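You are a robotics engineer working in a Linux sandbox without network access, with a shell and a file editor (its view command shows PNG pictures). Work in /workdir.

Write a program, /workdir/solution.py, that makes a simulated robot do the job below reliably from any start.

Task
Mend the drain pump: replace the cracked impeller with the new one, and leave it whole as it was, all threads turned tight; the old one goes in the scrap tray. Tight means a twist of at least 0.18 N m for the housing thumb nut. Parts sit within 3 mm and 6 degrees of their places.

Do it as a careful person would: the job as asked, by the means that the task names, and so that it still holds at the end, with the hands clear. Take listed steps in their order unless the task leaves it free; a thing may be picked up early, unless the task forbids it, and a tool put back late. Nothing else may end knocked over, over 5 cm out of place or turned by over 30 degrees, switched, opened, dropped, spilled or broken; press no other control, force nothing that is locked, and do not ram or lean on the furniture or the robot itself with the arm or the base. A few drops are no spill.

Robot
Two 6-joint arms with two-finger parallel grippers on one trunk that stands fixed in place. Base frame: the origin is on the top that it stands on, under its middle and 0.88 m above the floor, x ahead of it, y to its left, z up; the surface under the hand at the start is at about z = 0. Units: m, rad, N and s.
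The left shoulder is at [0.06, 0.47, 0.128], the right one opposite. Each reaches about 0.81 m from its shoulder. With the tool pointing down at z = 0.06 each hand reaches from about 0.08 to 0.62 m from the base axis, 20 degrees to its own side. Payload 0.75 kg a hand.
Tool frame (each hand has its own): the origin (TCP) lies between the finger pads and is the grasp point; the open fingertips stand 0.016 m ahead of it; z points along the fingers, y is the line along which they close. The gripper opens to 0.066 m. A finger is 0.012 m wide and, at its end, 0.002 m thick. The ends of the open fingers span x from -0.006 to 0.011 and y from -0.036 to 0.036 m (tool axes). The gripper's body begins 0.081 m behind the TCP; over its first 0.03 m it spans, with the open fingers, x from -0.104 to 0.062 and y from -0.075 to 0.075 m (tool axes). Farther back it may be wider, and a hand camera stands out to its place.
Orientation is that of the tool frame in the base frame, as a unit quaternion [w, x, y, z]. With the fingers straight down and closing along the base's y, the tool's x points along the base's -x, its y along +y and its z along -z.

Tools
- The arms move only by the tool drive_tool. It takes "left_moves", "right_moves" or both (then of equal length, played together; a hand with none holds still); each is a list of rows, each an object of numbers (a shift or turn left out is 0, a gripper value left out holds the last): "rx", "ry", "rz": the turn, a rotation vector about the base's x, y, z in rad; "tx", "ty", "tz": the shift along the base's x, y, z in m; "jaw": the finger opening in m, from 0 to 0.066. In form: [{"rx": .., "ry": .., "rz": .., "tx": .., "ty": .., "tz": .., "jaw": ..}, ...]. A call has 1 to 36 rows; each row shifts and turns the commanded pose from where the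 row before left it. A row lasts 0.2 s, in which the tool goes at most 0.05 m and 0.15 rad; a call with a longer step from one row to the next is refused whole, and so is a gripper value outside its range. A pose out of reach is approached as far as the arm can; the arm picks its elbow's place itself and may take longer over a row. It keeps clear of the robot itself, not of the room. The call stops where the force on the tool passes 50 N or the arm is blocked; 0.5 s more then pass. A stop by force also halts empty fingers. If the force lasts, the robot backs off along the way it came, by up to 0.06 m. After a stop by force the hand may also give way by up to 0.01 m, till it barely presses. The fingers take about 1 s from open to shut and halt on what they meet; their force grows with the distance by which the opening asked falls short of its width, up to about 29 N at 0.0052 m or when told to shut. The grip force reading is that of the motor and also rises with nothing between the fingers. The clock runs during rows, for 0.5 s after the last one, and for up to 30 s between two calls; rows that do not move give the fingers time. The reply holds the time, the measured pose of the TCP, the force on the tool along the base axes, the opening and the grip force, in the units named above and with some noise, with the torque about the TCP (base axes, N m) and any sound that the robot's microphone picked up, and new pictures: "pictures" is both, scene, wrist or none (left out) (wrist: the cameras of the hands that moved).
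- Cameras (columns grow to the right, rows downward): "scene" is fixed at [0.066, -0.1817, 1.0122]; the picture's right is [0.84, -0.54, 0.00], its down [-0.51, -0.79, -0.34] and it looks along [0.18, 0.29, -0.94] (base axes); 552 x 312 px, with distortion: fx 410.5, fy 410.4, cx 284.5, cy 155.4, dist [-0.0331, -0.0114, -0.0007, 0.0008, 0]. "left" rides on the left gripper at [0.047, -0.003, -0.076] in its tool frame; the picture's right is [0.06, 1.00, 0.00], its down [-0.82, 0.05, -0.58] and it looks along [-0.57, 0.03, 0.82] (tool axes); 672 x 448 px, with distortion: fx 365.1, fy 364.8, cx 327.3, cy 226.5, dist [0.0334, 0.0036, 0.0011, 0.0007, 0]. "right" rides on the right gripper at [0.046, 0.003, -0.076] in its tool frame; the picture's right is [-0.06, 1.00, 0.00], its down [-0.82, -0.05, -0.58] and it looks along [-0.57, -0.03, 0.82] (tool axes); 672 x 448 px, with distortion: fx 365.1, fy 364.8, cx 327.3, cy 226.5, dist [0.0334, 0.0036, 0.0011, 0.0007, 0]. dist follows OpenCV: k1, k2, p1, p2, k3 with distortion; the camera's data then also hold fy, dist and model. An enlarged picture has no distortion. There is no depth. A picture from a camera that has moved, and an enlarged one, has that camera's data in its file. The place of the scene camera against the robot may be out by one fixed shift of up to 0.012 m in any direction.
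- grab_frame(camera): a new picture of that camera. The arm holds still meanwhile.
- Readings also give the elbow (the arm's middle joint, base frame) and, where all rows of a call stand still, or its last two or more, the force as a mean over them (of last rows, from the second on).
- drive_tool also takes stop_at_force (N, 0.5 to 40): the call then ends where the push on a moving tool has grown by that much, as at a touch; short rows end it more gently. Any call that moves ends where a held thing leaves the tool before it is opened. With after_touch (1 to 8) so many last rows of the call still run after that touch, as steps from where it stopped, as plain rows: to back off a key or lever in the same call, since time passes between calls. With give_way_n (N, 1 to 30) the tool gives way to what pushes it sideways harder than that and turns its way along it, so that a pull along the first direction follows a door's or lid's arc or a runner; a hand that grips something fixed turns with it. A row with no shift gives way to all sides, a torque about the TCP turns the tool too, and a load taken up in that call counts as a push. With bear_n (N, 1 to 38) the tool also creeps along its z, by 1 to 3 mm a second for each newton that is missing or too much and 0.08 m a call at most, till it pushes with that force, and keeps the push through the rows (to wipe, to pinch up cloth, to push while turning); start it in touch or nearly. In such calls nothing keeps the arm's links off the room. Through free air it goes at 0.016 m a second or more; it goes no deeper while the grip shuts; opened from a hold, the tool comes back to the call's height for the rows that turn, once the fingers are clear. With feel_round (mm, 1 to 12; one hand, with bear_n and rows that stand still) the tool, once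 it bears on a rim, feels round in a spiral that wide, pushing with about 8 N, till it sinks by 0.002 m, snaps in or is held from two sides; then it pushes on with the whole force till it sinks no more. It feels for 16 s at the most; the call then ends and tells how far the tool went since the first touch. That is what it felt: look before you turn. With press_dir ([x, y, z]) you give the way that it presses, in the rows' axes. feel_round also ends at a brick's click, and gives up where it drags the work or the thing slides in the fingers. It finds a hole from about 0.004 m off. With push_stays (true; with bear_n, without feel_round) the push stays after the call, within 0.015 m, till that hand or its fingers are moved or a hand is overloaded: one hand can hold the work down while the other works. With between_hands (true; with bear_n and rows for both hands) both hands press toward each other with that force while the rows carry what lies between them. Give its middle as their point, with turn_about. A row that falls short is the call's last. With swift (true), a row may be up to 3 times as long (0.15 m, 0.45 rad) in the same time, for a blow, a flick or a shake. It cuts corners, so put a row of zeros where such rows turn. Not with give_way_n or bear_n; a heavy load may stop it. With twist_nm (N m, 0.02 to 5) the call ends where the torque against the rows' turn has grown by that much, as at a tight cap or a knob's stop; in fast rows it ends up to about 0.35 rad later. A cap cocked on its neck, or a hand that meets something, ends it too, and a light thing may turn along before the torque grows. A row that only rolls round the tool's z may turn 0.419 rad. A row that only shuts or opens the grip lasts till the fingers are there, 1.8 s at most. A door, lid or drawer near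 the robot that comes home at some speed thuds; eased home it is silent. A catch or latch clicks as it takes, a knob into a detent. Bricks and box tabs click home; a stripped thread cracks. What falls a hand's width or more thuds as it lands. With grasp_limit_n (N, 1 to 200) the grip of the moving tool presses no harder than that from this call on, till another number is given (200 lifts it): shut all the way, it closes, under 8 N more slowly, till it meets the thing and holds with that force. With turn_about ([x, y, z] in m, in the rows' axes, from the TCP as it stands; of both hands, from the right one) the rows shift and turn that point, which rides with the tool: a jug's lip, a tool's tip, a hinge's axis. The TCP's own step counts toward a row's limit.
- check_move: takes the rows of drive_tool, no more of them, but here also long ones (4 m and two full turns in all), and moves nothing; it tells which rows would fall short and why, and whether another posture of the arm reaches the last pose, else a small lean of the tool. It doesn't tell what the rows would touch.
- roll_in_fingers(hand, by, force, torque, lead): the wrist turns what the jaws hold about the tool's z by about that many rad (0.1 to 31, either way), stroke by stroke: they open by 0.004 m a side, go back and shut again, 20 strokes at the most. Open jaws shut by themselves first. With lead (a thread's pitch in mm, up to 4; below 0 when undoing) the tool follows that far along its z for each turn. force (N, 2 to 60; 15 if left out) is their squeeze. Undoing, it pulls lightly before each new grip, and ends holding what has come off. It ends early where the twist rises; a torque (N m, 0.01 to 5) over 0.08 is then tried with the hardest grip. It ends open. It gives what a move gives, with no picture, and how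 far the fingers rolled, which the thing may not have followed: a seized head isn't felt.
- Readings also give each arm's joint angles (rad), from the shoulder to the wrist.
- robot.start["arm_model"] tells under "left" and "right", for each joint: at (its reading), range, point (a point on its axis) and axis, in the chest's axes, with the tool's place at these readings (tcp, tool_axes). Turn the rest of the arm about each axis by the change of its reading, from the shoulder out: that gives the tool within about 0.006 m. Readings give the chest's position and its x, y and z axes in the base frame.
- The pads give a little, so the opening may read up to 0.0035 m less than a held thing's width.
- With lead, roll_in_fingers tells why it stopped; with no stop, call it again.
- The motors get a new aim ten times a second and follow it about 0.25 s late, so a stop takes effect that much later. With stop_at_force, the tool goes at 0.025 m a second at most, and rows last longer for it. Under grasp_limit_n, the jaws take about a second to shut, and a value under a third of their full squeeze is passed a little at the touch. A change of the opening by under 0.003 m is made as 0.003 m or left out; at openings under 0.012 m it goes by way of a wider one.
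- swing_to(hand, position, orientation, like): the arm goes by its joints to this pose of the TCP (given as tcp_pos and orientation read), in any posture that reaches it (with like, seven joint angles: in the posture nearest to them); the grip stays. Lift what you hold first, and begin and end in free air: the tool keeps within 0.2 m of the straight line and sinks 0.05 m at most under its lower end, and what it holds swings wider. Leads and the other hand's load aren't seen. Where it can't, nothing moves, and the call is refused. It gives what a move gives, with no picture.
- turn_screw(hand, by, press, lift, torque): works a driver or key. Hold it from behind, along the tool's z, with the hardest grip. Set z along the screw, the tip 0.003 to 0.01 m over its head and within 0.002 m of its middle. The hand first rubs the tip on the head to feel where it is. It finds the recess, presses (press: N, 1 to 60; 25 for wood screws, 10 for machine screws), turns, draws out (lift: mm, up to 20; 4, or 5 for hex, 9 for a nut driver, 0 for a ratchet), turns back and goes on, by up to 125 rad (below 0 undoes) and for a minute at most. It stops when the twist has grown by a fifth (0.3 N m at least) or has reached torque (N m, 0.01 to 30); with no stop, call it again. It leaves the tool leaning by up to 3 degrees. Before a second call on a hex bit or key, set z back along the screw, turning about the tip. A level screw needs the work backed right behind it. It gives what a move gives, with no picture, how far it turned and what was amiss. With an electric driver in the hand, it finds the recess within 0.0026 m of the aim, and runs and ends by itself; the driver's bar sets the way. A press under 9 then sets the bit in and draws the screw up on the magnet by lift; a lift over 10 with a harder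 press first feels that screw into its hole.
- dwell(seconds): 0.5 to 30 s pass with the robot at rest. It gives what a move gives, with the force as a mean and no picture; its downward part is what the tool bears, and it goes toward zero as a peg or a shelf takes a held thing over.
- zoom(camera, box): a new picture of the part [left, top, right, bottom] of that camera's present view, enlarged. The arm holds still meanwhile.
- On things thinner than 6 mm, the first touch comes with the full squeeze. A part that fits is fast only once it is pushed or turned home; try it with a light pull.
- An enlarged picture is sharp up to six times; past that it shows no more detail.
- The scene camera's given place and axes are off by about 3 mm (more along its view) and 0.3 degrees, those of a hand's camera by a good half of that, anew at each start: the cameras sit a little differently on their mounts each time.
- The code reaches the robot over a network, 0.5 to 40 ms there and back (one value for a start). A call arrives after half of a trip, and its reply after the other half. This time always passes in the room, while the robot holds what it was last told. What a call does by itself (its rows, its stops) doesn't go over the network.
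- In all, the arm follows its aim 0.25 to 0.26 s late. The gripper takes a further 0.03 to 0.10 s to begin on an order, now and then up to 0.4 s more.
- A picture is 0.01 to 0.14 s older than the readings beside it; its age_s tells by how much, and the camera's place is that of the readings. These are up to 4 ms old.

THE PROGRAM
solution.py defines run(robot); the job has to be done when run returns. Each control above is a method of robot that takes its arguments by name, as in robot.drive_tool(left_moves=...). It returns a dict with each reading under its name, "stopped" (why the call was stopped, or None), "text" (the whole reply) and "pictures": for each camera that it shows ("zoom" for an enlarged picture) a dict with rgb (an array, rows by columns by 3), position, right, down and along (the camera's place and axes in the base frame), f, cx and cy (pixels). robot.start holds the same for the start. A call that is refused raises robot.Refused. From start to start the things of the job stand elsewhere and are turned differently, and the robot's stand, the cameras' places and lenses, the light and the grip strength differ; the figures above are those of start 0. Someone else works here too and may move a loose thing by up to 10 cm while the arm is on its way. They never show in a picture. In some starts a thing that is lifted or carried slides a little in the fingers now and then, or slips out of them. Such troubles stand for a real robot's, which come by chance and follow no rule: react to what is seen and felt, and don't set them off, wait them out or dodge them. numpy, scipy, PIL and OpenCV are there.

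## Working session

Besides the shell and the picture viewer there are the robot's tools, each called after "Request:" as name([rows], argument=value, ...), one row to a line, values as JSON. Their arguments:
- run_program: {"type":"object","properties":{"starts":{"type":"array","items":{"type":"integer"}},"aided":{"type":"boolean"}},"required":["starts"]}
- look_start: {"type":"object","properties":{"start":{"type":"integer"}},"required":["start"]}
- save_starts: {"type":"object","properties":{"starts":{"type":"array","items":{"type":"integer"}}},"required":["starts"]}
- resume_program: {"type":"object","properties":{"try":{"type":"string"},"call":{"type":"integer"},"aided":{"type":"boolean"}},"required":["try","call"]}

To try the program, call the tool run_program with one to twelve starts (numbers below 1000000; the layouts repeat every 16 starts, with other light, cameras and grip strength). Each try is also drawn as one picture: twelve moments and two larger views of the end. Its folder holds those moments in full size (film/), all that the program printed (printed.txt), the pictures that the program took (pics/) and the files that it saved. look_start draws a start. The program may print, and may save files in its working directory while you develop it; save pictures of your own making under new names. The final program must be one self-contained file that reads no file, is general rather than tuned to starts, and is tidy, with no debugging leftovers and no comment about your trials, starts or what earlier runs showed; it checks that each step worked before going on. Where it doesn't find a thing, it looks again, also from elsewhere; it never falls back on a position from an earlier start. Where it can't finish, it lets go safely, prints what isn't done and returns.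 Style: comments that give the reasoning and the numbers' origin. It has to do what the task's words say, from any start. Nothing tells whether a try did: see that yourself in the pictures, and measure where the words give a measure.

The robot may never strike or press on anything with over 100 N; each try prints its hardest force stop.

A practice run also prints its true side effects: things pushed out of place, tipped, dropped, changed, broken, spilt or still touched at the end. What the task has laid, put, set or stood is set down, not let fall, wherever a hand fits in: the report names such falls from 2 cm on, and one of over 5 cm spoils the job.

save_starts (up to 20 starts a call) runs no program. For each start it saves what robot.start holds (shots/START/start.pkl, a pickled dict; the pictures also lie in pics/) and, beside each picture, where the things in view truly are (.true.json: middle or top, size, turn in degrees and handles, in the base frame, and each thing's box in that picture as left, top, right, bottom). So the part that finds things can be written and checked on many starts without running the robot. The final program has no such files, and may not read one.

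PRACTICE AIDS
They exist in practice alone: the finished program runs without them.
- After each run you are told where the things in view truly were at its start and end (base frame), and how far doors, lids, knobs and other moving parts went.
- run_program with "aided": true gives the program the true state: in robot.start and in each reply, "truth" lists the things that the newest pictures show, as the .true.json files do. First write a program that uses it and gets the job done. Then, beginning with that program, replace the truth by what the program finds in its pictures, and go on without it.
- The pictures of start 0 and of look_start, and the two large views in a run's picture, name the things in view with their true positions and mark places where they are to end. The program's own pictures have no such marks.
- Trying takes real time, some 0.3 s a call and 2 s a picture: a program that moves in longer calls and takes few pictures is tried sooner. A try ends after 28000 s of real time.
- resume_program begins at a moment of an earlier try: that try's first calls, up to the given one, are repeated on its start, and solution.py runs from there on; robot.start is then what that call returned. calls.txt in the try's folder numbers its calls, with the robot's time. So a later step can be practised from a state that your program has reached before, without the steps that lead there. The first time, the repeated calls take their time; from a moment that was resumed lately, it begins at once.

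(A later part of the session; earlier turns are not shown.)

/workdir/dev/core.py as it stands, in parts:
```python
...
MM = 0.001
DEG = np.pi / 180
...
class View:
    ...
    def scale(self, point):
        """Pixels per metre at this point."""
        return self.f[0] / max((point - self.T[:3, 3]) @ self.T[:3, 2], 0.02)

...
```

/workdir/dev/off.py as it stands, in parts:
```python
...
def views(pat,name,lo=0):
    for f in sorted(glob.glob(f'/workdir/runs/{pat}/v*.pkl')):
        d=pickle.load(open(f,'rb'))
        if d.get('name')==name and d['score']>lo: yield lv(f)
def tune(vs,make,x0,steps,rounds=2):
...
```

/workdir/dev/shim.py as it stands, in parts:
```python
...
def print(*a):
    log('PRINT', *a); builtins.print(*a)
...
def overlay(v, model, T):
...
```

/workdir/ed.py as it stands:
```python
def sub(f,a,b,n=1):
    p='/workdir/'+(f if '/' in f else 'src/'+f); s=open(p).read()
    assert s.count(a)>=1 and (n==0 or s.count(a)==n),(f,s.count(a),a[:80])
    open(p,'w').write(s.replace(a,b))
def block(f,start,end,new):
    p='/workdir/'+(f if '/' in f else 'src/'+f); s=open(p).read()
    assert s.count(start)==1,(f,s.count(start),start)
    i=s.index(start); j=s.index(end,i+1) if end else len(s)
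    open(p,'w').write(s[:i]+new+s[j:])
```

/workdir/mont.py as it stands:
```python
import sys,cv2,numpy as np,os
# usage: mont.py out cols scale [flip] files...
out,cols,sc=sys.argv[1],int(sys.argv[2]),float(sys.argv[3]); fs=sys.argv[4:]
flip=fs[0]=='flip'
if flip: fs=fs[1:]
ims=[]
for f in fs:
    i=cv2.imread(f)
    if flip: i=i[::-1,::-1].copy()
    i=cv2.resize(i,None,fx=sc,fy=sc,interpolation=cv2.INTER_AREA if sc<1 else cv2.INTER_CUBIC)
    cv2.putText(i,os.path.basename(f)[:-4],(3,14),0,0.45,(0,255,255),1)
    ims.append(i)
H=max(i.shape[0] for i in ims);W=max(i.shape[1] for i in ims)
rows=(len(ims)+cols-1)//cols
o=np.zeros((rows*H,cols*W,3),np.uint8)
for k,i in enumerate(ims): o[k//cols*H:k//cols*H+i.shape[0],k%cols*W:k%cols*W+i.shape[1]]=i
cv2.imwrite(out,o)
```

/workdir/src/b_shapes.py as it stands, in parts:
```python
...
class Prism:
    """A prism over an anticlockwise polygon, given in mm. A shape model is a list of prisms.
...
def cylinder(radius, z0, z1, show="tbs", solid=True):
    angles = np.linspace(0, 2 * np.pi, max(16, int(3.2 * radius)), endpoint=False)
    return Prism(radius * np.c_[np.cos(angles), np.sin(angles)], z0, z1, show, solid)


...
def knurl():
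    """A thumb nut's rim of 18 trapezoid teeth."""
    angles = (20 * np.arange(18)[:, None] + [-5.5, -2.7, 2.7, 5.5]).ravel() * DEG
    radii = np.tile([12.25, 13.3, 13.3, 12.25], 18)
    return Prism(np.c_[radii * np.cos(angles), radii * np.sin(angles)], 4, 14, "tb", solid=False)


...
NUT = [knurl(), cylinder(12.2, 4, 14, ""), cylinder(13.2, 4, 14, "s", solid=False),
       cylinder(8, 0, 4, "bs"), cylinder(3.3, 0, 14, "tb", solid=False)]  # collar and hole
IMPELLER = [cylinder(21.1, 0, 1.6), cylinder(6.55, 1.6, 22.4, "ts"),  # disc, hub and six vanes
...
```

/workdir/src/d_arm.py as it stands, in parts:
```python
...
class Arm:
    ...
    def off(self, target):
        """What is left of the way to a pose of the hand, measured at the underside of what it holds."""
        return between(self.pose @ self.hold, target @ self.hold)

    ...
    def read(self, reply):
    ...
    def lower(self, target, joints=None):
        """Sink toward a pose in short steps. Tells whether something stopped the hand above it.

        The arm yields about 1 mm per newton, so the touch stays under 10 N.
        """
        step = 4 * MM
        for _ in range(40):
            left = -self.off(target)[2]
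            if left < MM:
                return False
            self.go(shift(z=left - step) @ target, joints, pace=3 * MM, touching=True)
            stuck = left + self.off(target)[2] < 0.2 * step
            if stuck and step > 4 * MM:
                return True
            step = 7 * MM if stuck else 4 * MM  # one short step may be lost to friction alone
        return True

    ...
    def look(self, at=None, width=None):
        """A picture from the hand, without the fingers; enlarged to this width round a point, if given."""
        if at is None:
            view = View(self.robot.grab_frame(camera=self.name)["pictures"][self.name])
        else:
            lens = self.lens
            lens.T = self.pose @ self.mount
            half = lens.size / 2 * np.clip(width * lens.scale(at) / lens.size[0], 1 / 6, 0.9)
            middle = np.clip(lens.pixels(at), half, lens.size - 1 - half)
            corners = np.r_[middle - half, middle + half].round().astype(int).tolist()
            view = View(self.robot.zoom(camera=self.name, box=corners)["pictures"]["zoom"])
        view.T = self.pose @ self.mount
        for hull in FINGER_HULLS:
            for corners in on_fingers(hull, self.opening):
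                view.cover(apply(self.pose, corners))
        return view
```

Request:
run_program(starts=[1,2,7,10], aided=true)

```text
start 1: the program ran to its end; ended at 373 s after 183 calls; force stops 0; side effects: none; picture: runs/021_start1/film.png
truly, at the start (base frame, m): pump housing middle [0.237, 0.058, 0.12], turned -92.0 degrees; new impeller middle [0.454, 0.19, 0.019], turned 131.0 degrees; housing thumb nut middle [0.26, 0.104, 0.103], turned -92.0 degrees; housing thumb nut middle [0.256, 0.01, 0.103], turned -92.0 degrees; cracked impeller middle [0.258, 0.057, 0.108], turned -92.0 degrees; drainer scrap top [0.266, -0.103, 0.011], turned -92.0 degrees; scrap tray middle [0.266, -0.103, 0.02], turned -92.0 degrees; drain pump motor middle [0.258, 0.057, 0.059], turned -92.0 degrees; sponge middle [0.473, -0.105, 0.551]; drain pump work board middle [0.341, 0.014, 0.001], turned -92.0 degrees; order card middle [0.467, 0.028, 0.536], turned 178.0 degrees; counter zero key middle [0.504, -0.201, 0.028], slid to -0.0 (shut 0.0, open 0.003); token counter switch middle [0.495, -0.236, 0.024], turned to -0.0 degrees (shut 0.0, open 40.0); drain pump leaflet middle [0.618, 0.172, 0.128], turned -92.0 degrees; token counter weighing pan middle [0.583, -0.187, 0.08], slid to 0.0 (shut -0.002, open 0.024); folded tea towel middle [0.544, -0.265, 0.543], turned -92.0 degrees
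truly, at the end (base frame, m): pump housing middle [0.237, 0.058, 0.12], turned -92.0 degrees; new impeller middle [0.454, 0.19, 0.019], turned 131.0 degrees; housing thumb nut middle [0.33, 0.346, 0.002], turned -102.0 degrees; housing thumb nut middle [0.256, 0.01, 0.104], turned -130.0 degrees; drain pump motor middle [0.258, 0.057, 0.059], turned -92.0 degrees; drain pump work board middle [0.341, 0.014, 0.001], turned -92.0 degrees; scrap tray middle [0.266, -0.103, 0.02], turned -92.0 degrees; counter zero key middle [0.504, -0.201, 0.028], slid to -0.0 (shut 0.0, open 0.003); token counter switch middle [0.495, -0.236, 0.024], turned to -0.0 degrees (shut 0.0, open 40.0); token counter weighing pan middle [0.583, -0.187, 0.08], slid to 0.0 (shut -0.002, open 0.024); sealer time dial middle [0.568, 0.514, 0.022], turned to 120.0 degrees (shut 0.0, open 180.0); drain pump leaflet middle [0.618, 0.172, 0.128], turned -92.0 degrees; weighing tray middle [0.28, 0.717, 0.001], turned -92.0 degrees
truly, parts that move: counter zero key slides from 0 (shut) to 3 (open) mm: -0 at the start, -0 to -0 on the way, -0 at the end; token counter switch turns from 0 (shut) to 40 (open) degrees: -0 at the start, -0 to -0 on the way, -0 at the end; token counter weighing pan slides from -2 (shut) to 24 (open) mm: 0 at the start, 0 to 0 on the way, 0 at the end; ticket printer switch turns from 0 (shut) to 40 (open) degrees: 40 at the start, 40 to 40 on the way, 40 at the end; print key slides from 0 (shut) to 3 (open) mm: -0 at the start, -0 to -0 on the way, -0 at the end; ticket printer lid turns from 0 (shut) to 100 (open) degrees: -0 at the start, -0 to -0 on the way, -0 at the end; sealer time dial turns from 0 (shut) to 180 (open) degrees: 120 at the start, 120 to 120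 on the way, 120 at the end

start 2: the program ran to its end; ended at 96 s after 64 calls; force stops 0; side effects: none; picture: runs/021_start2/film.png
truly, at the start (base frame, m): pump housing middle [0.21, 0.079, 0.119], turned -90.0 degrees; new impeller middle [0.327, 0.081, 0.018], turned -90.0 degrees; housing thumb nut middle [0.231, 0.126, 0.102], turned -90.0 degrees; housing thumb nut middle [0.23, 0.032, 0.102], turned -90.0 degrees; cracked impeller middle [0.23, 0.079, 0.107], turned -90.0 degrees; drainer scrap top [0.244, -0.081, 0.01], turned -90.0 degrees; scrap tray middle [0.244, -0.081, 0.019], turned -90.0 degrees; drain pump motor middle [0.23, 0.079, 0.058], turned -90.0 degrees; sponge middle [0.448, -0.05, 0.55]; order card middle [0.44, 0.057, 0.536], turned 180.0 degrees; drain pump work board middle [0.315, 0.038, 0.0], turned -90.0 degrees; counter zero key middle [0.485, -0.171, 0.027], slid to -0.0 (shut 0.0, open 0.003); token counter switch middle [0.478, -0.206, 0.023], turned to -0.0 degrees (shut 0.0, open 40.0); drain pump leaflet middle [0.586, 0.206, 0.127], turned -90.0 degrees; token counter weighing pan middle [0.564, -0.153, 0.079], slid to 0.0 (shut -0.002, open 0.024); ink pad middle [0.599, -0.069, 0.542], turned -90.0 degrees
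truly, at the end (base frame, m): pump housing middle [0.21, 0.079, 0.119], turned -90.0 degrees; new impeller middle [0.327, 0.081, 0.018], turned -90.0 degrees; housing thumb nut middle [0.231, 0.126, 0.103], turned -127.0 degrees; housing thumb nut middle [0.23, 0.032, 0.102], turned -90.0 degrees; cracked impeller middle [0.23, 0.079, 0.107], turned -90.0 degrees; drainer scrap top [0.244, -0.081, 0.01], turned -90.0 degrees; drain pump motor middle [0.23, 0.079, 0.058], turned -90.0 degrees; drain pump work board middle [0.315, 0.038, 0.0], turned -90.0 degrees; scrap tray middle [0.244, -0.081, 0.019], turned -90.0 degrees; ticket printer switch middle [0.451, -0.495, 0.072], turned to 40.0 degrees (shut 0.0, open 40.0); print key middle [0.494, -0.453, 0.093], slid to -0.0 (shut 0.0, open 0.003); wash card middle [0.221, -0.511, -0.005], turned -175.0 degrees; wash card middle [0.351, -0.502, -0.005], turned -98.0 degrees; ticket printer lid middle [0.569, -0.454, 0.095], turned to -0.0 degrees (shut 0.0, open 100.0); token counter switch middle [0.478, -0.206, 0.023], turned to -0.0 degrees (shut 0.0, open 40.0); ticket roll middle [0.57, -0.454, 0.058], turned 90.0 degrees
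truly, parts that move: counter zero key slides from 0 (shut) to 3 (open) mm: -0 at the start, -0 to -0 on the way, -0 at the end; token counter switch turns from 0 (shut) to 40 (open) degrees: -0 at the start, -0 to -0 on the way, -0 at the end; token counter weighing pan slides from -2 (shut) to 24 (open) mm: 0 at the start, 0 to 0 on the way, 0 at the end; ticket printer switch turns from 0 (shut) to 40 (open) degrees: 40 at the start, 40 to 40 on the way, 40 at the end; print key slides from 0 (shut) to 3 (open) mm: -0 at the start, -0 to -0 on the way, -0 at the end; ticket printer lid turns from 0 (shut) to 100 (open) degrees: -0 at the start, -0 to -0 on the way, -0 at the end; sealer time dial turns from 0 (shut) to 180 (open) degrees: 120 at the start, 120 to 120 on the way, 120 at the end

start 7: the program ran to its end; ended at 102 s after 73 calls; force stops 0; side effects: none; picture: runs/021_start7/film.png
truly, at the start (base frame, m): pump housing middle [0.258, 0.001, 0.125], turned -89.0 degrees; new impeller middle [0.462, 0.13, 0.023], turned 72.0 degrees; housing thumb nut middle [0.277, 0.049, 0.108], turned -89.0 degrees; housing thumb nut middle [0.279, -0.045, 0.108], turned -89.0 degrees; cracked impeller middle [0.278, 0.002, 0.113], turned -89.0 degrees; drainer scrap top [0.297, -0.158, 0.016], turned -89.0 degrees; drain pump motor middle [0.278, 0.002, 0.064], turned -89.0 degrees; scrap tray middle [0.297, -0.158, 0.024], turned -89.0 degrees; drain pump work board middle [0.364, -0.036, 0.006], turned -89.0 degrees; order card middle [0.488, -0.014, 0.541], turned -179.0 degrees; counter zero key middle [0.54, -0.24, 0.033], slid to -0.0 (shut 0.0, open 0.003); token counter switch middle [0.534, -0.276, 0.029], turned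 to -0.0 degrees (shut 0.0, open 40.0); bag of socks middle [0.593, 0.164, 0.548]; drain pump leaflet middle [0.63, 0.14, 0.133], turned -89.0 degrees; token counter weighing pan middle [0.618, -0.221, 0.085], slid to 0.0 (shut -0.002, open 0.024)
truly, at the end (base frame, m): pump housing middle [0.258, 0.001, 0.125], turned -89.0 degrees; new impeller middle [0.462, 0.13, 0.023], turned 72.0 degrees; housing thumb nut middle [0.277, 0.048, 0.109], turned -130.0 degrees; drainer scrap top [0.297, -0.158, 0.016], turned -89.0 degrees; drain pump motor middle [0.278, 0.002, 0.064], turned -89.0 degrees; drain pump work board middle [0.364, -0.036, 0.006], turned -89.0 degrees; scrap tray middle [0.297, -0.158, 0.024], turned -89.0 degrees; wash card middle [0.287, -0.588, 0.001], turned -174.0 degrees; wash card middle [0.417, -0.575, 0.001], turned -97.0 degrees; ticket printer switch middle [0.516, -0.565, 0.078], turned to 40.0 degrees (shut 0.0, open 40.0); print key middle [0.557, -0.522, 0.098], slid to -0.0 (shut 0.0, open 0.003); token counter switch middle [0.534, -0.276, 0.029], turned to -0.0 degrees (shut 0.0, open 40.0); drain pump leaflet middle [0.63, 0.14, 0.133], turned -89.0 degrees; counter zero key middle [0.54, -0.24, 0.033], slid to -0.0 (shut 0.0, open 0.003); ticket printer lid middle [0.632, -0.52, 0.101], turned to -0.0 degrees (shut 0.0, open 100.0); token counter weighing pan middle [0.618, -0.221, 0.085], slid to 0.0 (shut -0.002, open 0.024)
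truly, parts that move: counter zero key slides from 0 (shut) to 3 (open) mm: -0 at the start, -0 to -0 on the way, -0 at the end; token counter switch turns from 0 (shut) to 40 (open) degrees: -0 at the start, -0 to -0 on the way, -0 at the end; token counter weighing pan slides from -2 (shut) to 24 (open) mm: 0 at the start, 0 to 0 on the way, 0 at the end; print key slides from 0 (shut) to 3 (open) mm: -0 at the start, -0 to -0 on the way, -0 at the end; ticket printer lid turns from 0 (shut) to 100 (open) degrees: -0 at the start, -0 to -0 on the way, -0 at the end; sealer time dial turns from 0 (shut) to 180 (open) degrees: 180 at the start, 180 to 180 on the way, 180 at the end; ticket printer switch turns from 0 (shut) to 40 (open) degrees: 40 at the start, 40 to 40 on the way, 40 at the end

start 10: the program ran to its end; ended at 371 s after 206 calls; force stops 0; side effects: none; picture: runs/021_start10/film.png
truly, at the start (base frame, m): pump housing middle [0.211, 0.053, 0.122], turned -88.0 degrees; new impeller middle [0.272, 0.214, 0.017], turned -141.0 degrees; housing thumb nut middle [0.23, 0.1, 0.105], turned -88.0 degrees; housing thumb nut middle [0.233, 0.006, 0.105], turned -88.0 degrees; cracked impeller middle [0.231, 0.053, 0.11], turned -88.0 degrees; drainer scrap top [0.251, -0.106, 0.013], turned -88.0 degrees; scrap tray middle [0.251, -0.106, 0.022], turned -88.0 degrees; drain pump motor middle [0.231, 0.053, 0.061], turned -88.0 degrees; sponge middle [0.447, -0.059, 0.553]; order card middle [0.442, 0.04, 0.538], turned -178.0 degrees; drain pump work board middle [0.317, 0.016, 0.003], turned -88.0 degrees; counter zero key middle [0.495, -0.187, 0.03], slid to -0.0 (shut 0.0, open 0.003); drain pump leaflet middle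 [0.588, 0.233, 0.13], turned -88.0 degrees; token counter switch middle [0.489, -0.222, 0.026], turned to -0.0 degrees (shut 0.0, open 40.0); token counter weighing pan middle [0.573, -0.166, 0.082], slid to 0.0 (shut -0.002, open 0.024); ink pad middle [0.601, -0.059, 0.545], turned -88.0 degrees
truly, at the end (base frame, m): pump housing middle [0.211, 0.053, 0.122], turned -88.0 degrees; new impeller middle [0.272, 0.214, 0.017], turned -140.0 degrees; housing thumb nut middle [0.314, 0.297, 0.004], turned -54.0 degrees; housing thumb nut middle [0.232, 0.006, 0.105], turned -88.0 degrees; drain pump motor middle [0.231, 0.053, 0.061], turned -88.0 degrees; drain pump work board middle [0.317, 0.016, 0.003], turned -88.0 degrees; scrap tray middle [0.251, -0.106, 0.022], turned -88.0 degrees; counter zero key middle [0.495, -0.187, 0.03], slid to -0.0 (shut 0.0, open 0.003); sealer time dial middle [0.508, 0.532, 0.024], turned to 180.0 degrees (shut 0.0, open 180.0); token counter switch middle [0.489, -0.222, 0.026], turned to -0.0 degrees (shut 0.0, open 40.0); drain pump leaflet middle [0.588, 0.233, 0.13], turned -88.0 degrees; token counter weighing pan middle [0.573, -0.166, 0.082], slid to 0.0 (shut -0.002, open 0.024); weighing tray middle [0.206, 0.713, 0.003], turned -88.0 degrees; sealer arm middle [0.556, 0.722, 0.145], turned to -0.0 degrees (shut 0.0, open 20.0)
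truly, parts that move: counter zero key slides from 0 (shut) to 3 (open) mm: -0 at the start, -0 to -0 on the way, -0 at the end; token counter switch turns from 0 (shut) to 40 (open) degrees: -0 at the start, -0 to -0 on the way, -0 at the end; token counter weighing pan slides from -2 (shut) to 24 (open) mm: 0 at the start, 0 to 0 on the way, 0 at the end; ticket printer lid turns from 0 (shut) to 100 (open) degrees: -0 at the start, -0 to -0 on the way, -0 at the end; sealer arm turns from 0 (shut) to 20 (open) degrees: -0 at the start, -0 to -0 on the way, -0 at the end; ticket printer switch turns from 0 (shut) to 40 (open) degrees: 40 at the start, 40 to 40 on the way, 40 at the end; sealer time dial turns from 0 (shut) to 180 (open) degrees: 180 at the start, 180 to 180 on the way, 180 at the end
```

```bash
cd /workdir; for s in 1 2 7 10; do echo == $s; grep -E '##' runs/021_start$s/log.txt | sed 's/housing thumb //g' | cut -c1-130; grep -B8 Traceback runs/021_start$s/log.txt | cut -c1-150;  tail -n 5 runs/021_start$s/log.txt; done
```

```text
== 1
[11 29] ## pump [260.9  62.5  85.9] yaw -1.8 tilt 0.0 [('drain pump motor', [0.258, 0.057, 0.059], -92.0, 0)]
[14 32] ## tray [267.4 -96.9   4.2] yaw -1.8 tilt 0.9 [('scrap tray', [0.266, -0.103, 0.02], -92.0, 0)]
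[18 39] ## new [454.6 195.3   2.1] yaw -18.2 tilt 0.2 [('new impeller', [0.454, 0.19, 0.019], 131.0, 0)]
[18 39] ## CHECKPOINT 0 unscrew left thumb nut
[32 52] ## gap left thumb nut -0.17 [('nut', [0.26, 0.104, 0.103], -92.0, 0), ('nut', [0.256, 0.01, 0.103], -92.0, 0)]
[43 79] ## gap left thumb nut 0.58 [('nut', [0.26, 0.104, 0.104], -139.0, 0), ('nut', [0.256, 0.01, 0.103], -92.0, 0)]
[48 101] ## gap left thumb nut 1.66 [('nut', [0.26, 0.104, 0.105], 164.0, 0), ('nut', [0.256, 0.01, 0.103], -92.0, 0)]
[55 126] ## gap left thumb nut 2.54 [('nut', [0.26, 0.104, 0.106], 123.0, 0), ('nut', [0.256, 0.01, 0.103], -92.0, 0)]
[62 148] ## gap left thumb nut 3.3 [('nut', [0.26, 0.104, 0.106], 79.0, 0), ('nut', [0.256, 0.01, 0.103], -92.0, 0)]
[67 170] ## gap left thumb nut 4.18 [('nut', [0.26, 0.104, 0.107], 38.0, 0), ('nut', [0.256, 0.01, 0.103], -92.0, 0)]
[74 192] ## gap left thumb nut 5.0 [('nut', [0.26, 0.104, 0.108], -34.0, 0), ('nut', [0.256, 0.01, 0.103], -92.0, 0)]
[79 214] ## gap left thumb nut 5.81 [('nut', [0.259, 0.104, 0.109], -75.0, 0), ('nut', [0.256, 0.01, 0.103], -92.0, 0)]
[86 238] ## gap left thumb nut 5.93 [('nut', [0.259, 0.104, 0.109], -132.0, 0), ('nut', [0.256, 0.01, 0.103], -92.0, 0)]
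[93 262] ## gap left thumb nut 5.96 [('nut', [0.259, 0.104, 0.109], -175.0, 0), ('nut', [0.256, 0.01, 0.103], -92.0, 0)]
[93 262] ## CHECKPOINT 1 put_aside left thumb nut
[99 271] ## plan left thumb nut left [262. 106. 121.] yaw -92 lean 0 | [328. 349.  26.] yaw -22 lean 0 |
[110 284] ## grip left thumb nut 0.0236
[127 308] ## lower True [ -3.7   0.9 -18.8] [ 0.4  1.  -0.1] 20.5
[131 311] ## CHECKPOINT 2 unscrew right thumb nut
[152 331] ## SETBACK the right thumb nut is not seen on the pump
[165 340] ## SETBACK the right thumb nut is not seen on the pump
[176 348] ## gap right thumb nut 0.23 [('nut', [0.33, 0.346, 0.002], -102.0, 0), ('nut', [0.256, 0.01, 0.103], -92.0, 0)]
[183 372] ## SETBACK the right thumb nut is not seen on the pump
[177 348]    err r [ 5.3  3.5 -1.4] [0.3 0.9 1.8]
[178 350]    go r [3, 4, 5] [ 0.4 -0.8  1.4] [-0.1  0.1  0.1] -> [-0.1 -0.7  1.3] [-0.1  0.2 -0.1] F -0.7 w 0.042 
[179 350]   fit v089 pump 0.80 [260.8  62.4  85.7] yaw -1.7 tilt 0.1  0.2s
[179 350]    err r [ 5.2  3.6 -1.3] [0.3 0.9 1.7]
[182 372]   fit v090 pump 0.84 [261.   62.7  85.8] yaw -2.0 tilt 0.2  0.2s
[182 372]    err r [ 5.4  3.3 -1.2] [0.4 0.9 2. ]
[183 372]   fit v091 nut 0.52 [259.3  15.4  94.1] yaw -1.4 tilt 0.4  0.0s
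[183 372] ## SETBACK the right thumb nut is not seen on the pump
[183 372] Traceback (most recent call last):
    r = f(s, *a, **k)
  File "solution.py", line 1084, in gap
    raise Setback(f"the {part.name} is not seen on the pump")
<run_path>.Setback: the right thumb nut is not seen on the pump

== 2
[11 29] ## pump [232.3  85.9  86.8] yaw 0.4 tilt 0.0 [('drain pump motor', [0.23, 0.079, 0.058], -90.0, 0)]
[14 33] ## tray [246.2 -73.7   4.2] yaw 0.4 tilt 0.8 [('scrap tray', [0.244, -0.081, 0.019], -90.0, 0)]
[19 40] ## new [329.   90.6   1. ] yaw -0.0 tilt 0.6 [('new impeller', [0.327, 0.081, 0.018], -90.0, 0)]
[19 40] ## CHECKPOINT 0 unscrew left thumb nut
[29 51] ## SETBACK the left thumb nut is not seen on the pump
[40 60] ## gap left thumb nut 0.04 [('nut', [0.231, 0.126, 0.102], -90.0, 0), ('nut', [0.23, 0.032, 0.102], -90.0, 0)]
[47 83] ## SETBACK the left thumb nut is not seen on the pump
[64 95] ## SETBACK the left thumb nut is not seen on the pump
[60 94]    err l [-0.6 -0.5 -0.3] [ 0.8 -1.6 -3.7]
[61 95]    go l [3, 4, 5] [-0.4  0.9  0.8] [ 0.4  0.5 -0.1] -> [-0.1  0.1  0.8] [0.2 0.4 0.1] F -1.9 w 0.042 
[62 95]   fit v037 pump 0.79 [232.1  85.8  86.8] yaw 0.2 tilt 0.0  0.2s
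[62 95]    err l [-0.5 -0.4 -0.4] [ 0.9 -1.6 -3.6]
[63 95]   fit v038 pump 0.78 [232.3  85.9  86.8] yaw 0.4 tilt 0.1  0.2s
[63 95]    err l [-0.5 -0.4 -0.5] [ 0.8 -1.6 -3.6]
[64 95]   fit v039 nut 0.52 [232.1 132.9  94.5] yaw 1.1 tilt 0.4  0.0s
[64 95] ## SETBACK the left thumb nut is not seen on the pump
[64 95] Traceback (most recent call last):
    r = f(s, *a, **k)
  File "solution.py", line 1084, in gap
    raise Setback(f"the {part.name} is not seen on the pump")
<run_path>.Setback: the left thumb nut is not seen on the pump

== 7
[11 28] ## pump [281.2  12.4  95.7] yaw 2.1 tilt 0.0 [('drain pump motor', [0.278, 0.002, 0.064], -89.0, 0)]
[14 32] ## tray [ 299.5 -143.5   14.2] yaw 1.9 tilt 1.4 [('scrap tray', [0.297, -0.158, 0.024], -89.0, 0)]
[18 40] ## new [462.7 141.   10.7] yaw -17.3 tilt 0.4 [('new impeller', [0.462, 0.13, 0.023], 72.0, 0)]
[18 40] ## CHECKPOINT 0 unscrew left thumb nut
[36 56] ## SETBACK the left thumb nut is not seen on the pump
[53 68] ## SETBACK the left thumb nut is not seen on the pump
[64 76] ## gap left thumb nut -0.21 [('nut', [0.277, 0.049, 0.108], -89.0, 0), ('nut', [0.279, -0.045, 0.108], -89.0, 0)]
[73 102] ## SETBACK the left thumb nut is not seen on the pump
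[67 79]    err l [0.  0.8 0.2] [ 1.4 -2.   1.2]
[68 80]    go l [1, 3, 4, 5] [-0.2  0.9 -1.8] [0.5 0.4 0.1] -> [-0.6  0.5  0.5] [ 0.2  0.4 -0.1] F 0.1 w 0.0422 
[69 80]   fit v041 pump 0.79 [281.3  12.3  96.1] yaw 2.0 tilt 0.1  0.2s
[69 80]    err l [-0.1  1.  -0.1] [ 1.3 -2.   1.2]
[72 102]   fit v042 pump 0.79 [281.5  12.4  95.6] yaw 2.4 tilt 0.1  0.2s
[72 102]    err l [-0.2  1.1 -0. ] [ 1.3 -2.   0.9]
[73 102]   fit v043 nut 0.48 [279.6  59.6 103.6] yaw -0.9 tilt 0.4  0.0s
[73 102] ## SETBACK the left thumb nut is not seen on the pump
[73 102] Traceback (most recent call last):
    r = f(s, *a, **k)
  File "solution.py", line 1084, in gap
    raise Setback(f"the {part.name} is not seen on the pump")
<run_path>.Setback: the left thumb nut is not seen on the pump

== 10
[11 29] ## pump [222.4  51.4  93.1] yaw 1.3 tilt 0.0 [('drain pump motor', [0.231, 0.053, 0.061], -88.0, 0)]
[14 33] ## tray [ 246.3 -106.4    7.2] yaw 1.5 tilt 4.2 [('scrap tray', [0.251, -0.106, 0.022], -88.0, 0)]
[28 49] ## new [259.5 201.5   5.6] yaw 11.0 tilt 28.9 [('new impeller', [0.272, 0.214, 0.017], -141.0, 29)]
[28 49] ## CHECKPOINT 0 unscrew left thumb nut
[40 61] ## gap left thumb nut -0.31 [('nut', [0.23, 0.1, 0.105], -88.0, 0), ('nut', [0.233, 0.006, 0.105], -88.0, 0)]
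[49 87] ## SETBACK the left thumb nut is not seen on the pump
[62 96] ## gap left thumb nut 0.67 [('nut', [0.23, 0.1, 0.106], -123.0, 0), ('nut', [0.233, 0.006, 0.105], -88.0, 0)]
[69 119] ## gap left thumb nut 1.67 [('nut', [0.23, 0.1, 0.107], -167.0, 0), ('nut', [0.233, 0.006, 0.105], -88.0, 0)]
[78 142] ## gap left thumb nut 2.55 [('nut', [0.23, 0.1, 0.108], 147.0, 0), ('nut', [0.233, 0.006, 0.105], -88.0, 0)]
[83 164] ## gap left thumb nut 3.48 [('nut', [0.23, 0.1, 0.109], 106.0, 0), ('nut', [0.233, 0.006, 0.105], -88.0, 0)]
[96 192] ## gap left thumb nut 4.37 [('nut', [0.23, 0.1, 0.109], 69.0, 0), ('nut', [0.233, 0.006, 0.105], -88.0, 0)]
[101 214] ## gap left thumb nut 5.32 [('nut', [0.23, 0.1, 0.11], 27.0, 0), ('nut', [0.233, 0.006, 0.105], -88.0, 0)]
[110 238] ## gap left thumb nut 5.89 [('nut', [0.229, 0.1, 0.111], -11.0, 0), ('nut', [0.233, 0.006, 0.105], -88.0, 0)]
[115 259] ## gap left thumb nut 5.85 [('nut', [0.23, 0.101, 0.111], -67.0, 0), ('nut', [0.232, 0.006, 0.105], -88.0, 0)]
[122 283] ## gap left thumb nut 6.14 [('nut', [0.229, 0.1, 0.111], -103.0, 0), ('nut', [0.232, 0.006, 0.105], -88.0, 0)]
[122 283] ## CHECKPOINT 1 put_aside left thumb nut
[128 292] ## plan left thumb nut left [221.  95. 129.] yaw -89 lean 0 | [312. 293.  33.] yaw -39 lean 0 |
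[139 305] ## grip left thumb nut 0.0236
[157 329] ## lower True [ -0.3   0.  -15.7] [0.4 0.2 0. ] 22.8
[161 332] ## CHECKPOINT 2 unscrew right thumb nut
[180 352] ## SETBACK the right thumb nut is not seen on the pump
[195 363] ## SETBACK the right thumb nut is not seen on the pump
[206 370] ## SETBACK the right thumb nut is not seen on the pump
[202 369]    err r [-12.9  -3.5   3.4] [ 5.2 -0.4 -1. ]
[203 370]    go r [1, 3, 4, 5] [-0.1  0.7 -1.7] [-0.2 -0.2  0.6] -> [-0.5  0.2 -0.6] [-0.2 -0.  -0.2] F 0.7 w 0.0422 
[204 370]   fit v104 pump 0.83 [222.4  51.3  92.6] yaw 1.4 tilt 0.1  0.2s
[204 370]    err r [-12.9  -3.3   3.8] [ 5.3 -0.5 -1. ]
[205 370]   fit v105 pump 0.83 [222.2  51.4  93.2] yaw 1.4 tilt 0.3  0.2s
[205 370]    err r [-12.8  -3.3   3.7] [ 5.  -0.6 -1.1]
[206 370]   fit v106 nut 0.48 [223.6   4.4 100. ] yaw -0.6 tilt 0.1  0.0s
[206 370] ## SETBACK the right thumb nut is not seen on the pump
[206 370] Traceback (most recent call last):
    r = f(s, *a, **k)
  File "solution.py", line 1084, in gap
    raise Setback(f"the {part.name} is not seen on the pump")
<run_path>.Setback: the right thumb nut is not seen on the pump
```

```bash
cd /workdir; sed -n '/## grip/,/CHECKPOINT 2/p' runs/021_start1/log.txt | cut -c1-140; python3 mont.py /tmp/m.png 2 1 flip runs/021_start10/v106.jpg runs/021_start7/v043.jpg runs/021_start1/v091.jpg runs/021_start1/v090.jpg
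```

```text
[110 284] ## grip left thumb nut 0.0236
[111 285]    go l  [0. 0. 6.] [0. 0. 0.] -> [ 0.   0.3 -0.5] [ 0.1 -0.1  0.1] F -3.8 w 0.0236 
[112 286]    go l  [0.  0.3 5.5] [ 0.1 -0.1  0.1] -> [ 0.   0.3 -0.3] [ 0.2 -0.  -0.2] F -4.2 w 0.0236 
[113 288]    go l  [0.  0.3 5.7] [ 0.2 -0.  -0.2] -> [ 0.   0.8 -0.1] [ 0.3 -0.   0. ] F -3.7 w 0.0236 
[114 289]    go l  [0.  0.8 5.9] [ 0.3 -0.   0. ] -> [0.2 0.3 0.1] [ 0.3  0.2 -0. ] F -3.3 w 0.0236 
[115 291]    go l  [ 0.   0.  49.7] [0. 0. 0.] -> [ 0.3  0.  -0.7] [-0.   0.   0.3] F -3.5 w 0.0236 
[116 294]    go l  [ 64.6 241.   -0.7] [-0.2  0.1 70.1] -> [-1.7 -0.9 -1.3] [ 0.   0.1 -0. ] F 0.8 w 0.0236 
[117 296]    go l  [  -1.7   -0.9 -149. ] [ 0.   0.1 -0. ] -> [-0.1 -1.3 -0.5] [ 0.1  0.1 -0. ] F 2.2 w 0.0236 
[118 297]    go l  [-0.1 -1.3 -4. ] [ 0.1  0.1 -0. ] -> [-0.5 -0.5 -0.4] [ 0.1  0.2 -0. ] F 3.0 w 0.0236 
[119 298]    go l  [-0.5 -0.5 -4. ] [ 0.1  0.2 -0. ] -> [-0.7 -0.3  0.2] [ 0.1  0.1 -0. ] F 1.5 w 0.0236 
[120 300]    go l  [-0.7 -0.3 -4. ] [ 0.1  0.1 -0. ] -> [-0.4 -0.3 -0.2] [ 0.1  0.2 -0. ] F 1.9 w 0.0236 
[121 301]    go l  [-0.4 -0.3 -4. ] [ 0.1  0.2 -0. ] -> [-0.7 -0.3  0.7] [ 0.1  0.1 -0. ] F 1.8 w 0.0236 
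[122 302]    go l  [-0.7 -0.3 -4. ] [ 0.1  0.1 -0. ] -> [-0.4 -0.4  0.6] [ 0.1  0.1 -0. ] F 1.0 w 0.0236 
[123 303]    go l  [-0.4 -0.4 -4. ] [ 0.1  0.1 -0. ] -> [ 0.1 -0.6 -0.2] [ 0.1  0.1 -0. ] F 1.4 w 0.0236 
[124 304]    go l  [ 0.1 -0.6 -4. ] [ 0.1  0.1 -0. ] -> [-0.7 -0.6 -0.4] [ 0.1  0.2 -0. ] F 2.1 w 0.0236 
[125 305]    go l  [-0.7 -0.6 -4. ] [ 0.1  0.2 -0. ] -> [-0.9 -0.3 -1. ] [ 0.3  0.2 -0. ] F 6.2 w 0.0236 
[126 306]    go l  [-0.9 -0.3 -4. ] [ 0.3  0.2 -0. ] -> [-2.2  0.4 -4.1] [ 0.3  0.6 -0. ] F 13.6 w 0.0236 
[127 308]    go l  [-2.2  0.4 -7. ] [ 0.3  0.6 -0. ] -> [-3.7  0.9 -6.6] [ 0.4  1.  -0.1] F 20.5 w 0.0236 
[127 308] ## lower True [ -3.7   0.9 -18.8] [ 0.4  1.  -0.1] 20.5
[130 311]    go l  [-1.   0.2 50. ] [0. 0. 0.] -> [ 0.2 -0.  -0.3] [0.  0.2 0.2] F -3.2 w 0.0357 
[131 311]   fit v062 nut 0.62 [329.2 348.2  -6.2] yaw 65.4 tilt 0.2  0.0s
[131 311] ## CHECKPOINT 2 unscrew right thumb nut
```

View /tmp/m.png

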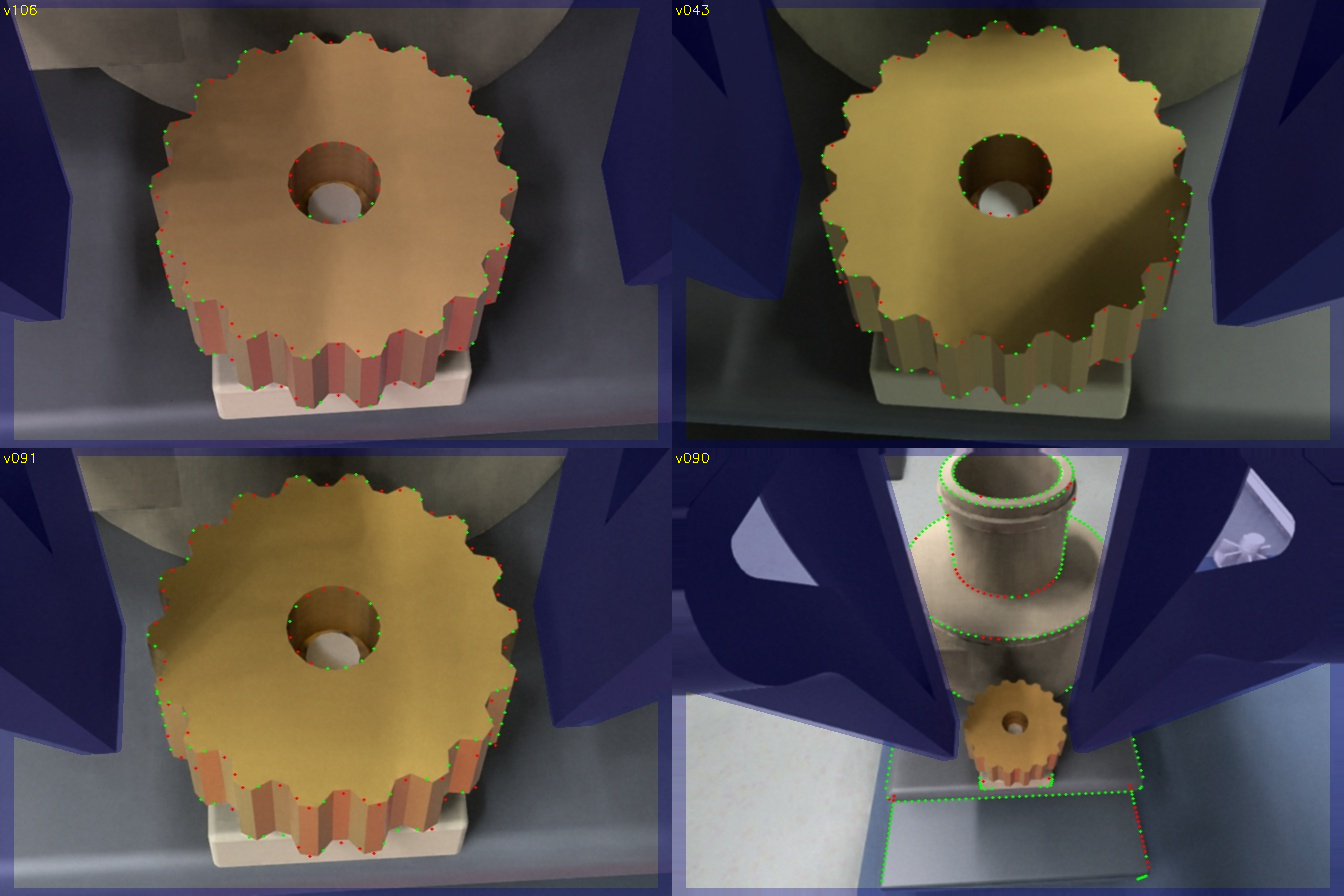

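```bash
cd /workdir; cat > /tmp/t2.py <<'E'
exec(open('/workdir/dev/off.py').read())
vs=list(views('021*','nut',.4))[::2]; print(len(vs))
def mk(a1,a2,r1,r2,z0,rh,rs):
    angles = (20 * np.arange(18)[:, None] + [-a1,-a2,a2,a1]).ravel() * DEG
    radii = np.tile([r1,r2,r2,r1], 18)
    return [Prism(np.c_[radii * np.cos(angles), radii * np.sin(angles)], z0, 14, "tb", solid=False), cylinder(12.2, 4, 14, ""), cylinder(rs, 4, 14, "s", solid=False),
       cylinder(8, 0, 4, "bs"), cylinder(rh, 0, 14, "tb", solid=False)]
x,Ts=tune(vs,mk,[5.5,2.7,12.25,13.3,4,3.3,13.2],[.4,.3,.06,0,.1,.04,.05],3)
for i,(v,T) in enumerate(zip(vs,Ts)): cv2.imwrite(f'/tmp/o{i}.jpg',overlay(v,mk(*x),T))
print([round((T-v.d['fitT'])[2,3]*1000,2) for v,T in zip(vs,Ts)])
E
python3 /tmp/t2.py | sed 's/np.float64//g'
```

```text
19
start 0.533026598754952
[6.7, 2.7, 12.07, 13.3, 3.9, 3.38, 13.2] 0.8536939427563065
[7.1, 3.0, 12.07, 13.3, 4.0, 3.38, 13.25] 0.9196594466438724
[7.1, 3.0, 12.13, 13.3, 3.9, 3.38, 13.25] 0.9278357730750549
[(-0.2), (-0.13), (-0.16), (-0.04), (-0.12), (-0.4), (-0.08), (-0.37), (-0.07), (-0.02), (-0.05), (-0.1), (-0.02), (-0.38), (-0.1), (-0.13), (-0.13), (-0.09), (-0.18)]
```

```bash
cd /workdir; python3 - <<'E'
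from ed import *
sub('b_shapes.py','[-5.5, -2.7, 2.7, 5.5]','[-7, -3, 3, 7]')
sub('b_shapes.py','[12.25, 13.3, 13.3, 12.25]','[12.05, 13.25, 13.25, 12.05]')
sub('b_shapes.py','cylinder(3.3, 0, 14','cylinder(3.36, 0, 14')
sub('d_arm.py','''        The arm yields about 1 mm per newton, so the touch stays under 10 N.
        """
        step = 4 * MM''','''        The arm pushes with 1 to 2 N for each millimetre it falls short, so the touch is light.
        """
        step = 3 * MM''')
sub('d_arm.py','''            if stuck and step > 4 * MM:
                return True
            step = 7 * MM if stuck else 4 * MM ''','''            if stuck and step > 3 * MM:
                return True
            step = 5 * MM if stuck else 3 * MM ''')
sub('d_arm.py','np.clip(width * lens.scale(at)','np.clip(max(width, 0.075) * lens.scale(at)')
E
grep -h ' go ' runs/021_start7/log.txt | sed -n '12,34p' | cut -c1-120; echo; grep -h ' go ' runs/021_start10/log.txt | tail -n 22 | cut -c1-120
```

```text
[22 48]    go l  [  2.   -0.7 -19.7] [-0.5 -0.2  0.3] -> [ 2.4 -0.8  0.8] [-0.2 -0.2  0.2] F 1.8 w 0.0422 
[24 49]    go l [3, 4, 5] [ 2.2 -1.   0.9] [-0.2 -0.3  0.3] -> [ 0.2 -0.1  1.7] [-0.1  0.2 -0.2] F 0.3 w 0.0422 
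[26 51]    go l [1, 3, 4, 5] [0.2 0.2 1.7] [-0.1  0.3 -0.1] -> [ 0.2 -0.4 -0.5] [ 0.   0.4 -0.1] F -2.4 w 0.0422 
[29 53]    go l  [  0.5  -0.5 -25.7] [-0.   0.4 -0.1] -> [ 0.3 -0.8  1.5] [-0.   0.   0.1] F 2.6 w 0.0422 
[31 54]    go l [3, 4, 5] [ 0.4 -0.9  1.5] [-0.   0.1 -0. ] -> [ 0.3 -0.4  1.8] [ 0.  0. -0.] F -0.1 w 0.0422 
[33 56]    go l [1, 3, 4, 5] [ 0.4 -0.3  1.9] [ 0.   0.1 -0.1] -> [ 0.1  0.3 -0.3] [ 0.5  0.3 -0.2] F -2.8 w 0.0422 
[37 58]    go l  [ 0.   0.  49.5] [ 0.3  0.3 -0. ] -> [-0.4  1.5  7.3] [-0.3 -0.   0.1] F -2.3 w 0.0422 
[39 60]    go l  [ -0.8   1.7 -17.5] [-0.  -0.2 -0.2] -> [-0.9 -0.8 -4.8] [ 0.2  0.2 -0.1] F 1.0 w 0.0422 
[41 62]    go l [1, 3, 4, 5] [-0.7 -0.5 -4.7] [0.  0.2 0.1] -> [-0.1  0.1 -3.2] [ 0.1  0.1 -0.2] F 1.4 w 0.0422 
[43 63]    go l [1, 3, 4, 5] [-0.2  0.1 -3.4] [ 0.2  0.1 -0.2] -> [-0.3  0.4 -0.6] [-0.  -0.1 -0. ] F 1.4 w 0.0422 
[46 65]    go l  [ -0.3   0.3 -25.3] [-0.1 -0.  -0.1] -> [ 0.5 -1.3  1.1] [-0.4 -0.1  0.1] F 2.6 w 0.0422 
[48 67]    go l [3, 4, 5] [ 0.7 -1.4  0.9] [-0.2 -0.2  0.1] -> [ 0.9 -1.3  1.3] [-0.2 -0.2 -0. ] F -1.0 w 0.0422 
[50 68]    go l [3, 4, 5] [ 1.1 -1.4  1.3] [-0.3 -0.2 -0.1] -> [0.1 0.5 1.1] [ 0.2 -0.  -0.1] F -0.6 w 0.0422 
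[54 71]    go l  [-0.   0.5 51.1] [0.1 0.1 0. ] -> [-0.3  1.  -2.6] [ 0.7  0.4 -0.1] F -2.6 w 0.0422 
[56 73]    go l  [ -0.8   1.  -27.8] [ 0.9  0.4 -0.2] -> [-0.5  0.   0.1] [ 0.1  0.  -0.2] F 2.2 w 0.0422 
[59 75]    go l  [ -0.2   0.2 -24.6] [-0.1 -0.  -0.2] -> [ 0.1 -0.3  0.2] [-0.1 -0.   0. ] F 1.9 w 0.0422 
[61 76]    go l [3, 4, 5] [ 0.4 -0.7  0.1] [-0.1  0.   0. ] -> [ 0.1 -0.4  0.2] [-0.1  0.   0. ] F -2.3 w 0.0422 
[66 79]    go l [1, 3, 4, 5] [0.1 0.6 2.8] [0.1 0.1 0. ] -> [ 0.1  0.5 -1.4] [0.5 0.4 0. ] F -1.4 w 0.0422 
[68 80]    go l [1, 3, 4, 5] [-0.2  0.9 -1.8] [0.5 0.4 0.1] -> [-0.6  0.5  0.5] [ 0.2  0.4 -0.1] F 0.1 w 0.0422 

[157 329]    go l  [-0.2 -0.1 -7. ] [0.2 0.1 0. ] -> [-0.3  0.  -6.5] [0.4 0.2 0. ] F 22.8 w 0.0236 
[160 332]    go l  [-0.1  0.2 50. ] [0. 0. 0.] -> [ 0.7 -1.1  0.2] [-0.1  0.  -0.3] F -3.6 w 0.0353 
[162 334]    go l  [ 0.  0. 50.] [0. 0. 0.] -> [-0.6  0.5  1.1] [-0.  -0.1  0.1] F -3.4 w 0.0353 
[163 336]    go l  [ 0.   0.  83.1] [0. 0. 0.] -> [-0.4 -0.4 -0.5] [ 0.   0.1 -0.4] F -3.9 w 0.0353 
[164 338]    go l  [-39.4  85.2  34.7] [ 0.   0.2 38.2] -> [-0.6 -0.8 -1.7] [-0.   0.2  0.3] F 1.9 w 0.0353 
[165 342]    go r  [-50.2 388.3 -33.2] [ 0.5  0.1 91.1] -> [ 0.7 -1.2 -0. ] [-0.5  0.5  0.2] F -3.5 w 0.0422 
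[166 344]    go r  [  0.7  -1.2 -28.7] [-0.5  0.5  0.2] -> [1.1 0.5 0.2] [-0.4  0.6  0. ] F 2.7 w 0.0422 
[168 346]    go r  [ -1.4   1.7 -23.4] [-0.1 -0.   0.1] -> [0.4 0.5 1.2] [ 0.1 -0.2  0.3] F 3.1 w 0.0422 
[170 347]    go r [1, 3, 4, 5] [0.6 0.9 1.5] [-0.1  0.4  0.7] -> [-0.   0.5  0.1] [-0.4  0.5  0.2] F -1.2 w 0.0422 
[173 349]    go r  [  0.    0.3 -24.9] [-0.4  0.6  0.2] -> [ 1.2  0.3 -0.1] [ 0.  -0.1  0. ] F 2.2 w 0.0422 
[175 351]    go r [3, 4, 5] [ 1.1  0.6 -0.2] [ 0.1 -0.6  0.3] -> [1.  0.1 0.2] [-0.1 -0.5 -0.1] F -0.2 w 0.0422 
[177 352]    go r [3, 4, 5] [ 0.9 -0.1  0.1] [-0.  -0.6 -0. ] -> [-0.5 -0.5  0. ] [ 0.  -0.1 -0.1] F -0.6 w 0.0422 
[181 355]    go r  [-0.3 -0.2 50.1] [-0.1 -0.2 -0.1] -> [-1.  -0.9  4. ] [-0.1  0.1 -0.2] F -4.4 w 0.0422 
[183 356]    go r  [ -1.4  -1.2 -21. ] [ 0.1  0.1 -0.9] -> [-1.1  0.5 -0.8] [ 0.   0.1 -0. ] F 1.6 w 0.0422 
[186 359]    go r  [ -0.6   0.4 -25.8] [-0.1  0.6  0.4] -> [ 0.4  0.6 -1.7] [-0.2  0.1  0. ] F 2.0 w 0.0422 
[188 360]    go r [1, 3, 4, 5] [ 0.1  0.9 -1.6] [-0.1 -0.3  0.3] -> [0.5 0.6 1.2] [-0.1 -0.3 -0.1] F -0.4 w 0.0422 
[190 361]    go r [3, 4, 5] [0.8 0.5 1.2] [ 0.  -0.5  0. ] -> [-0.5 -0.7  1.5] [-0.3 -0.2  0.1] F 0.5 w 0.0422 
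[192 363]    go r [3, 4, 5] [-0.8 -0.7  1.2] [-0.3 -0.1 -0. ] -> [-0.4  0.6  0.8] [ 0.2 -0.3  0.1] F -1.7 w 0.0422 
[196 365]    go r  [-0.3  0.7 51.3] [-0.   0.1  0.2] -> [-0.5 -1.7  1.9] [-0.4  0.1  0.1] F -2.9 w 0.0422 
[198 367]    go r  [ -0.2  -2.  -23.6] [-0.4  0.1 -0.6] -> [ 1.   1.5 -1.3] [-0.   0.1 -0.1] F 1.5 w 0.0422 
[201 369]    go r  [  0.8   1.5 -26.2] [ 0.  -0.5  0.3] -> [-0.   0.5 -2.1] [-0.2 -0.4  0.4] F 2.3 w 0.0422 
[203 370]    go r [1, 3, 4, 5] [-0.1  0.7 -1.7] [-0.2 -0.2  0.6] -> [-0.5  0.2 -0.6] [-0.2 -0.  -0.2] F 0.7 w 0.0422 
```

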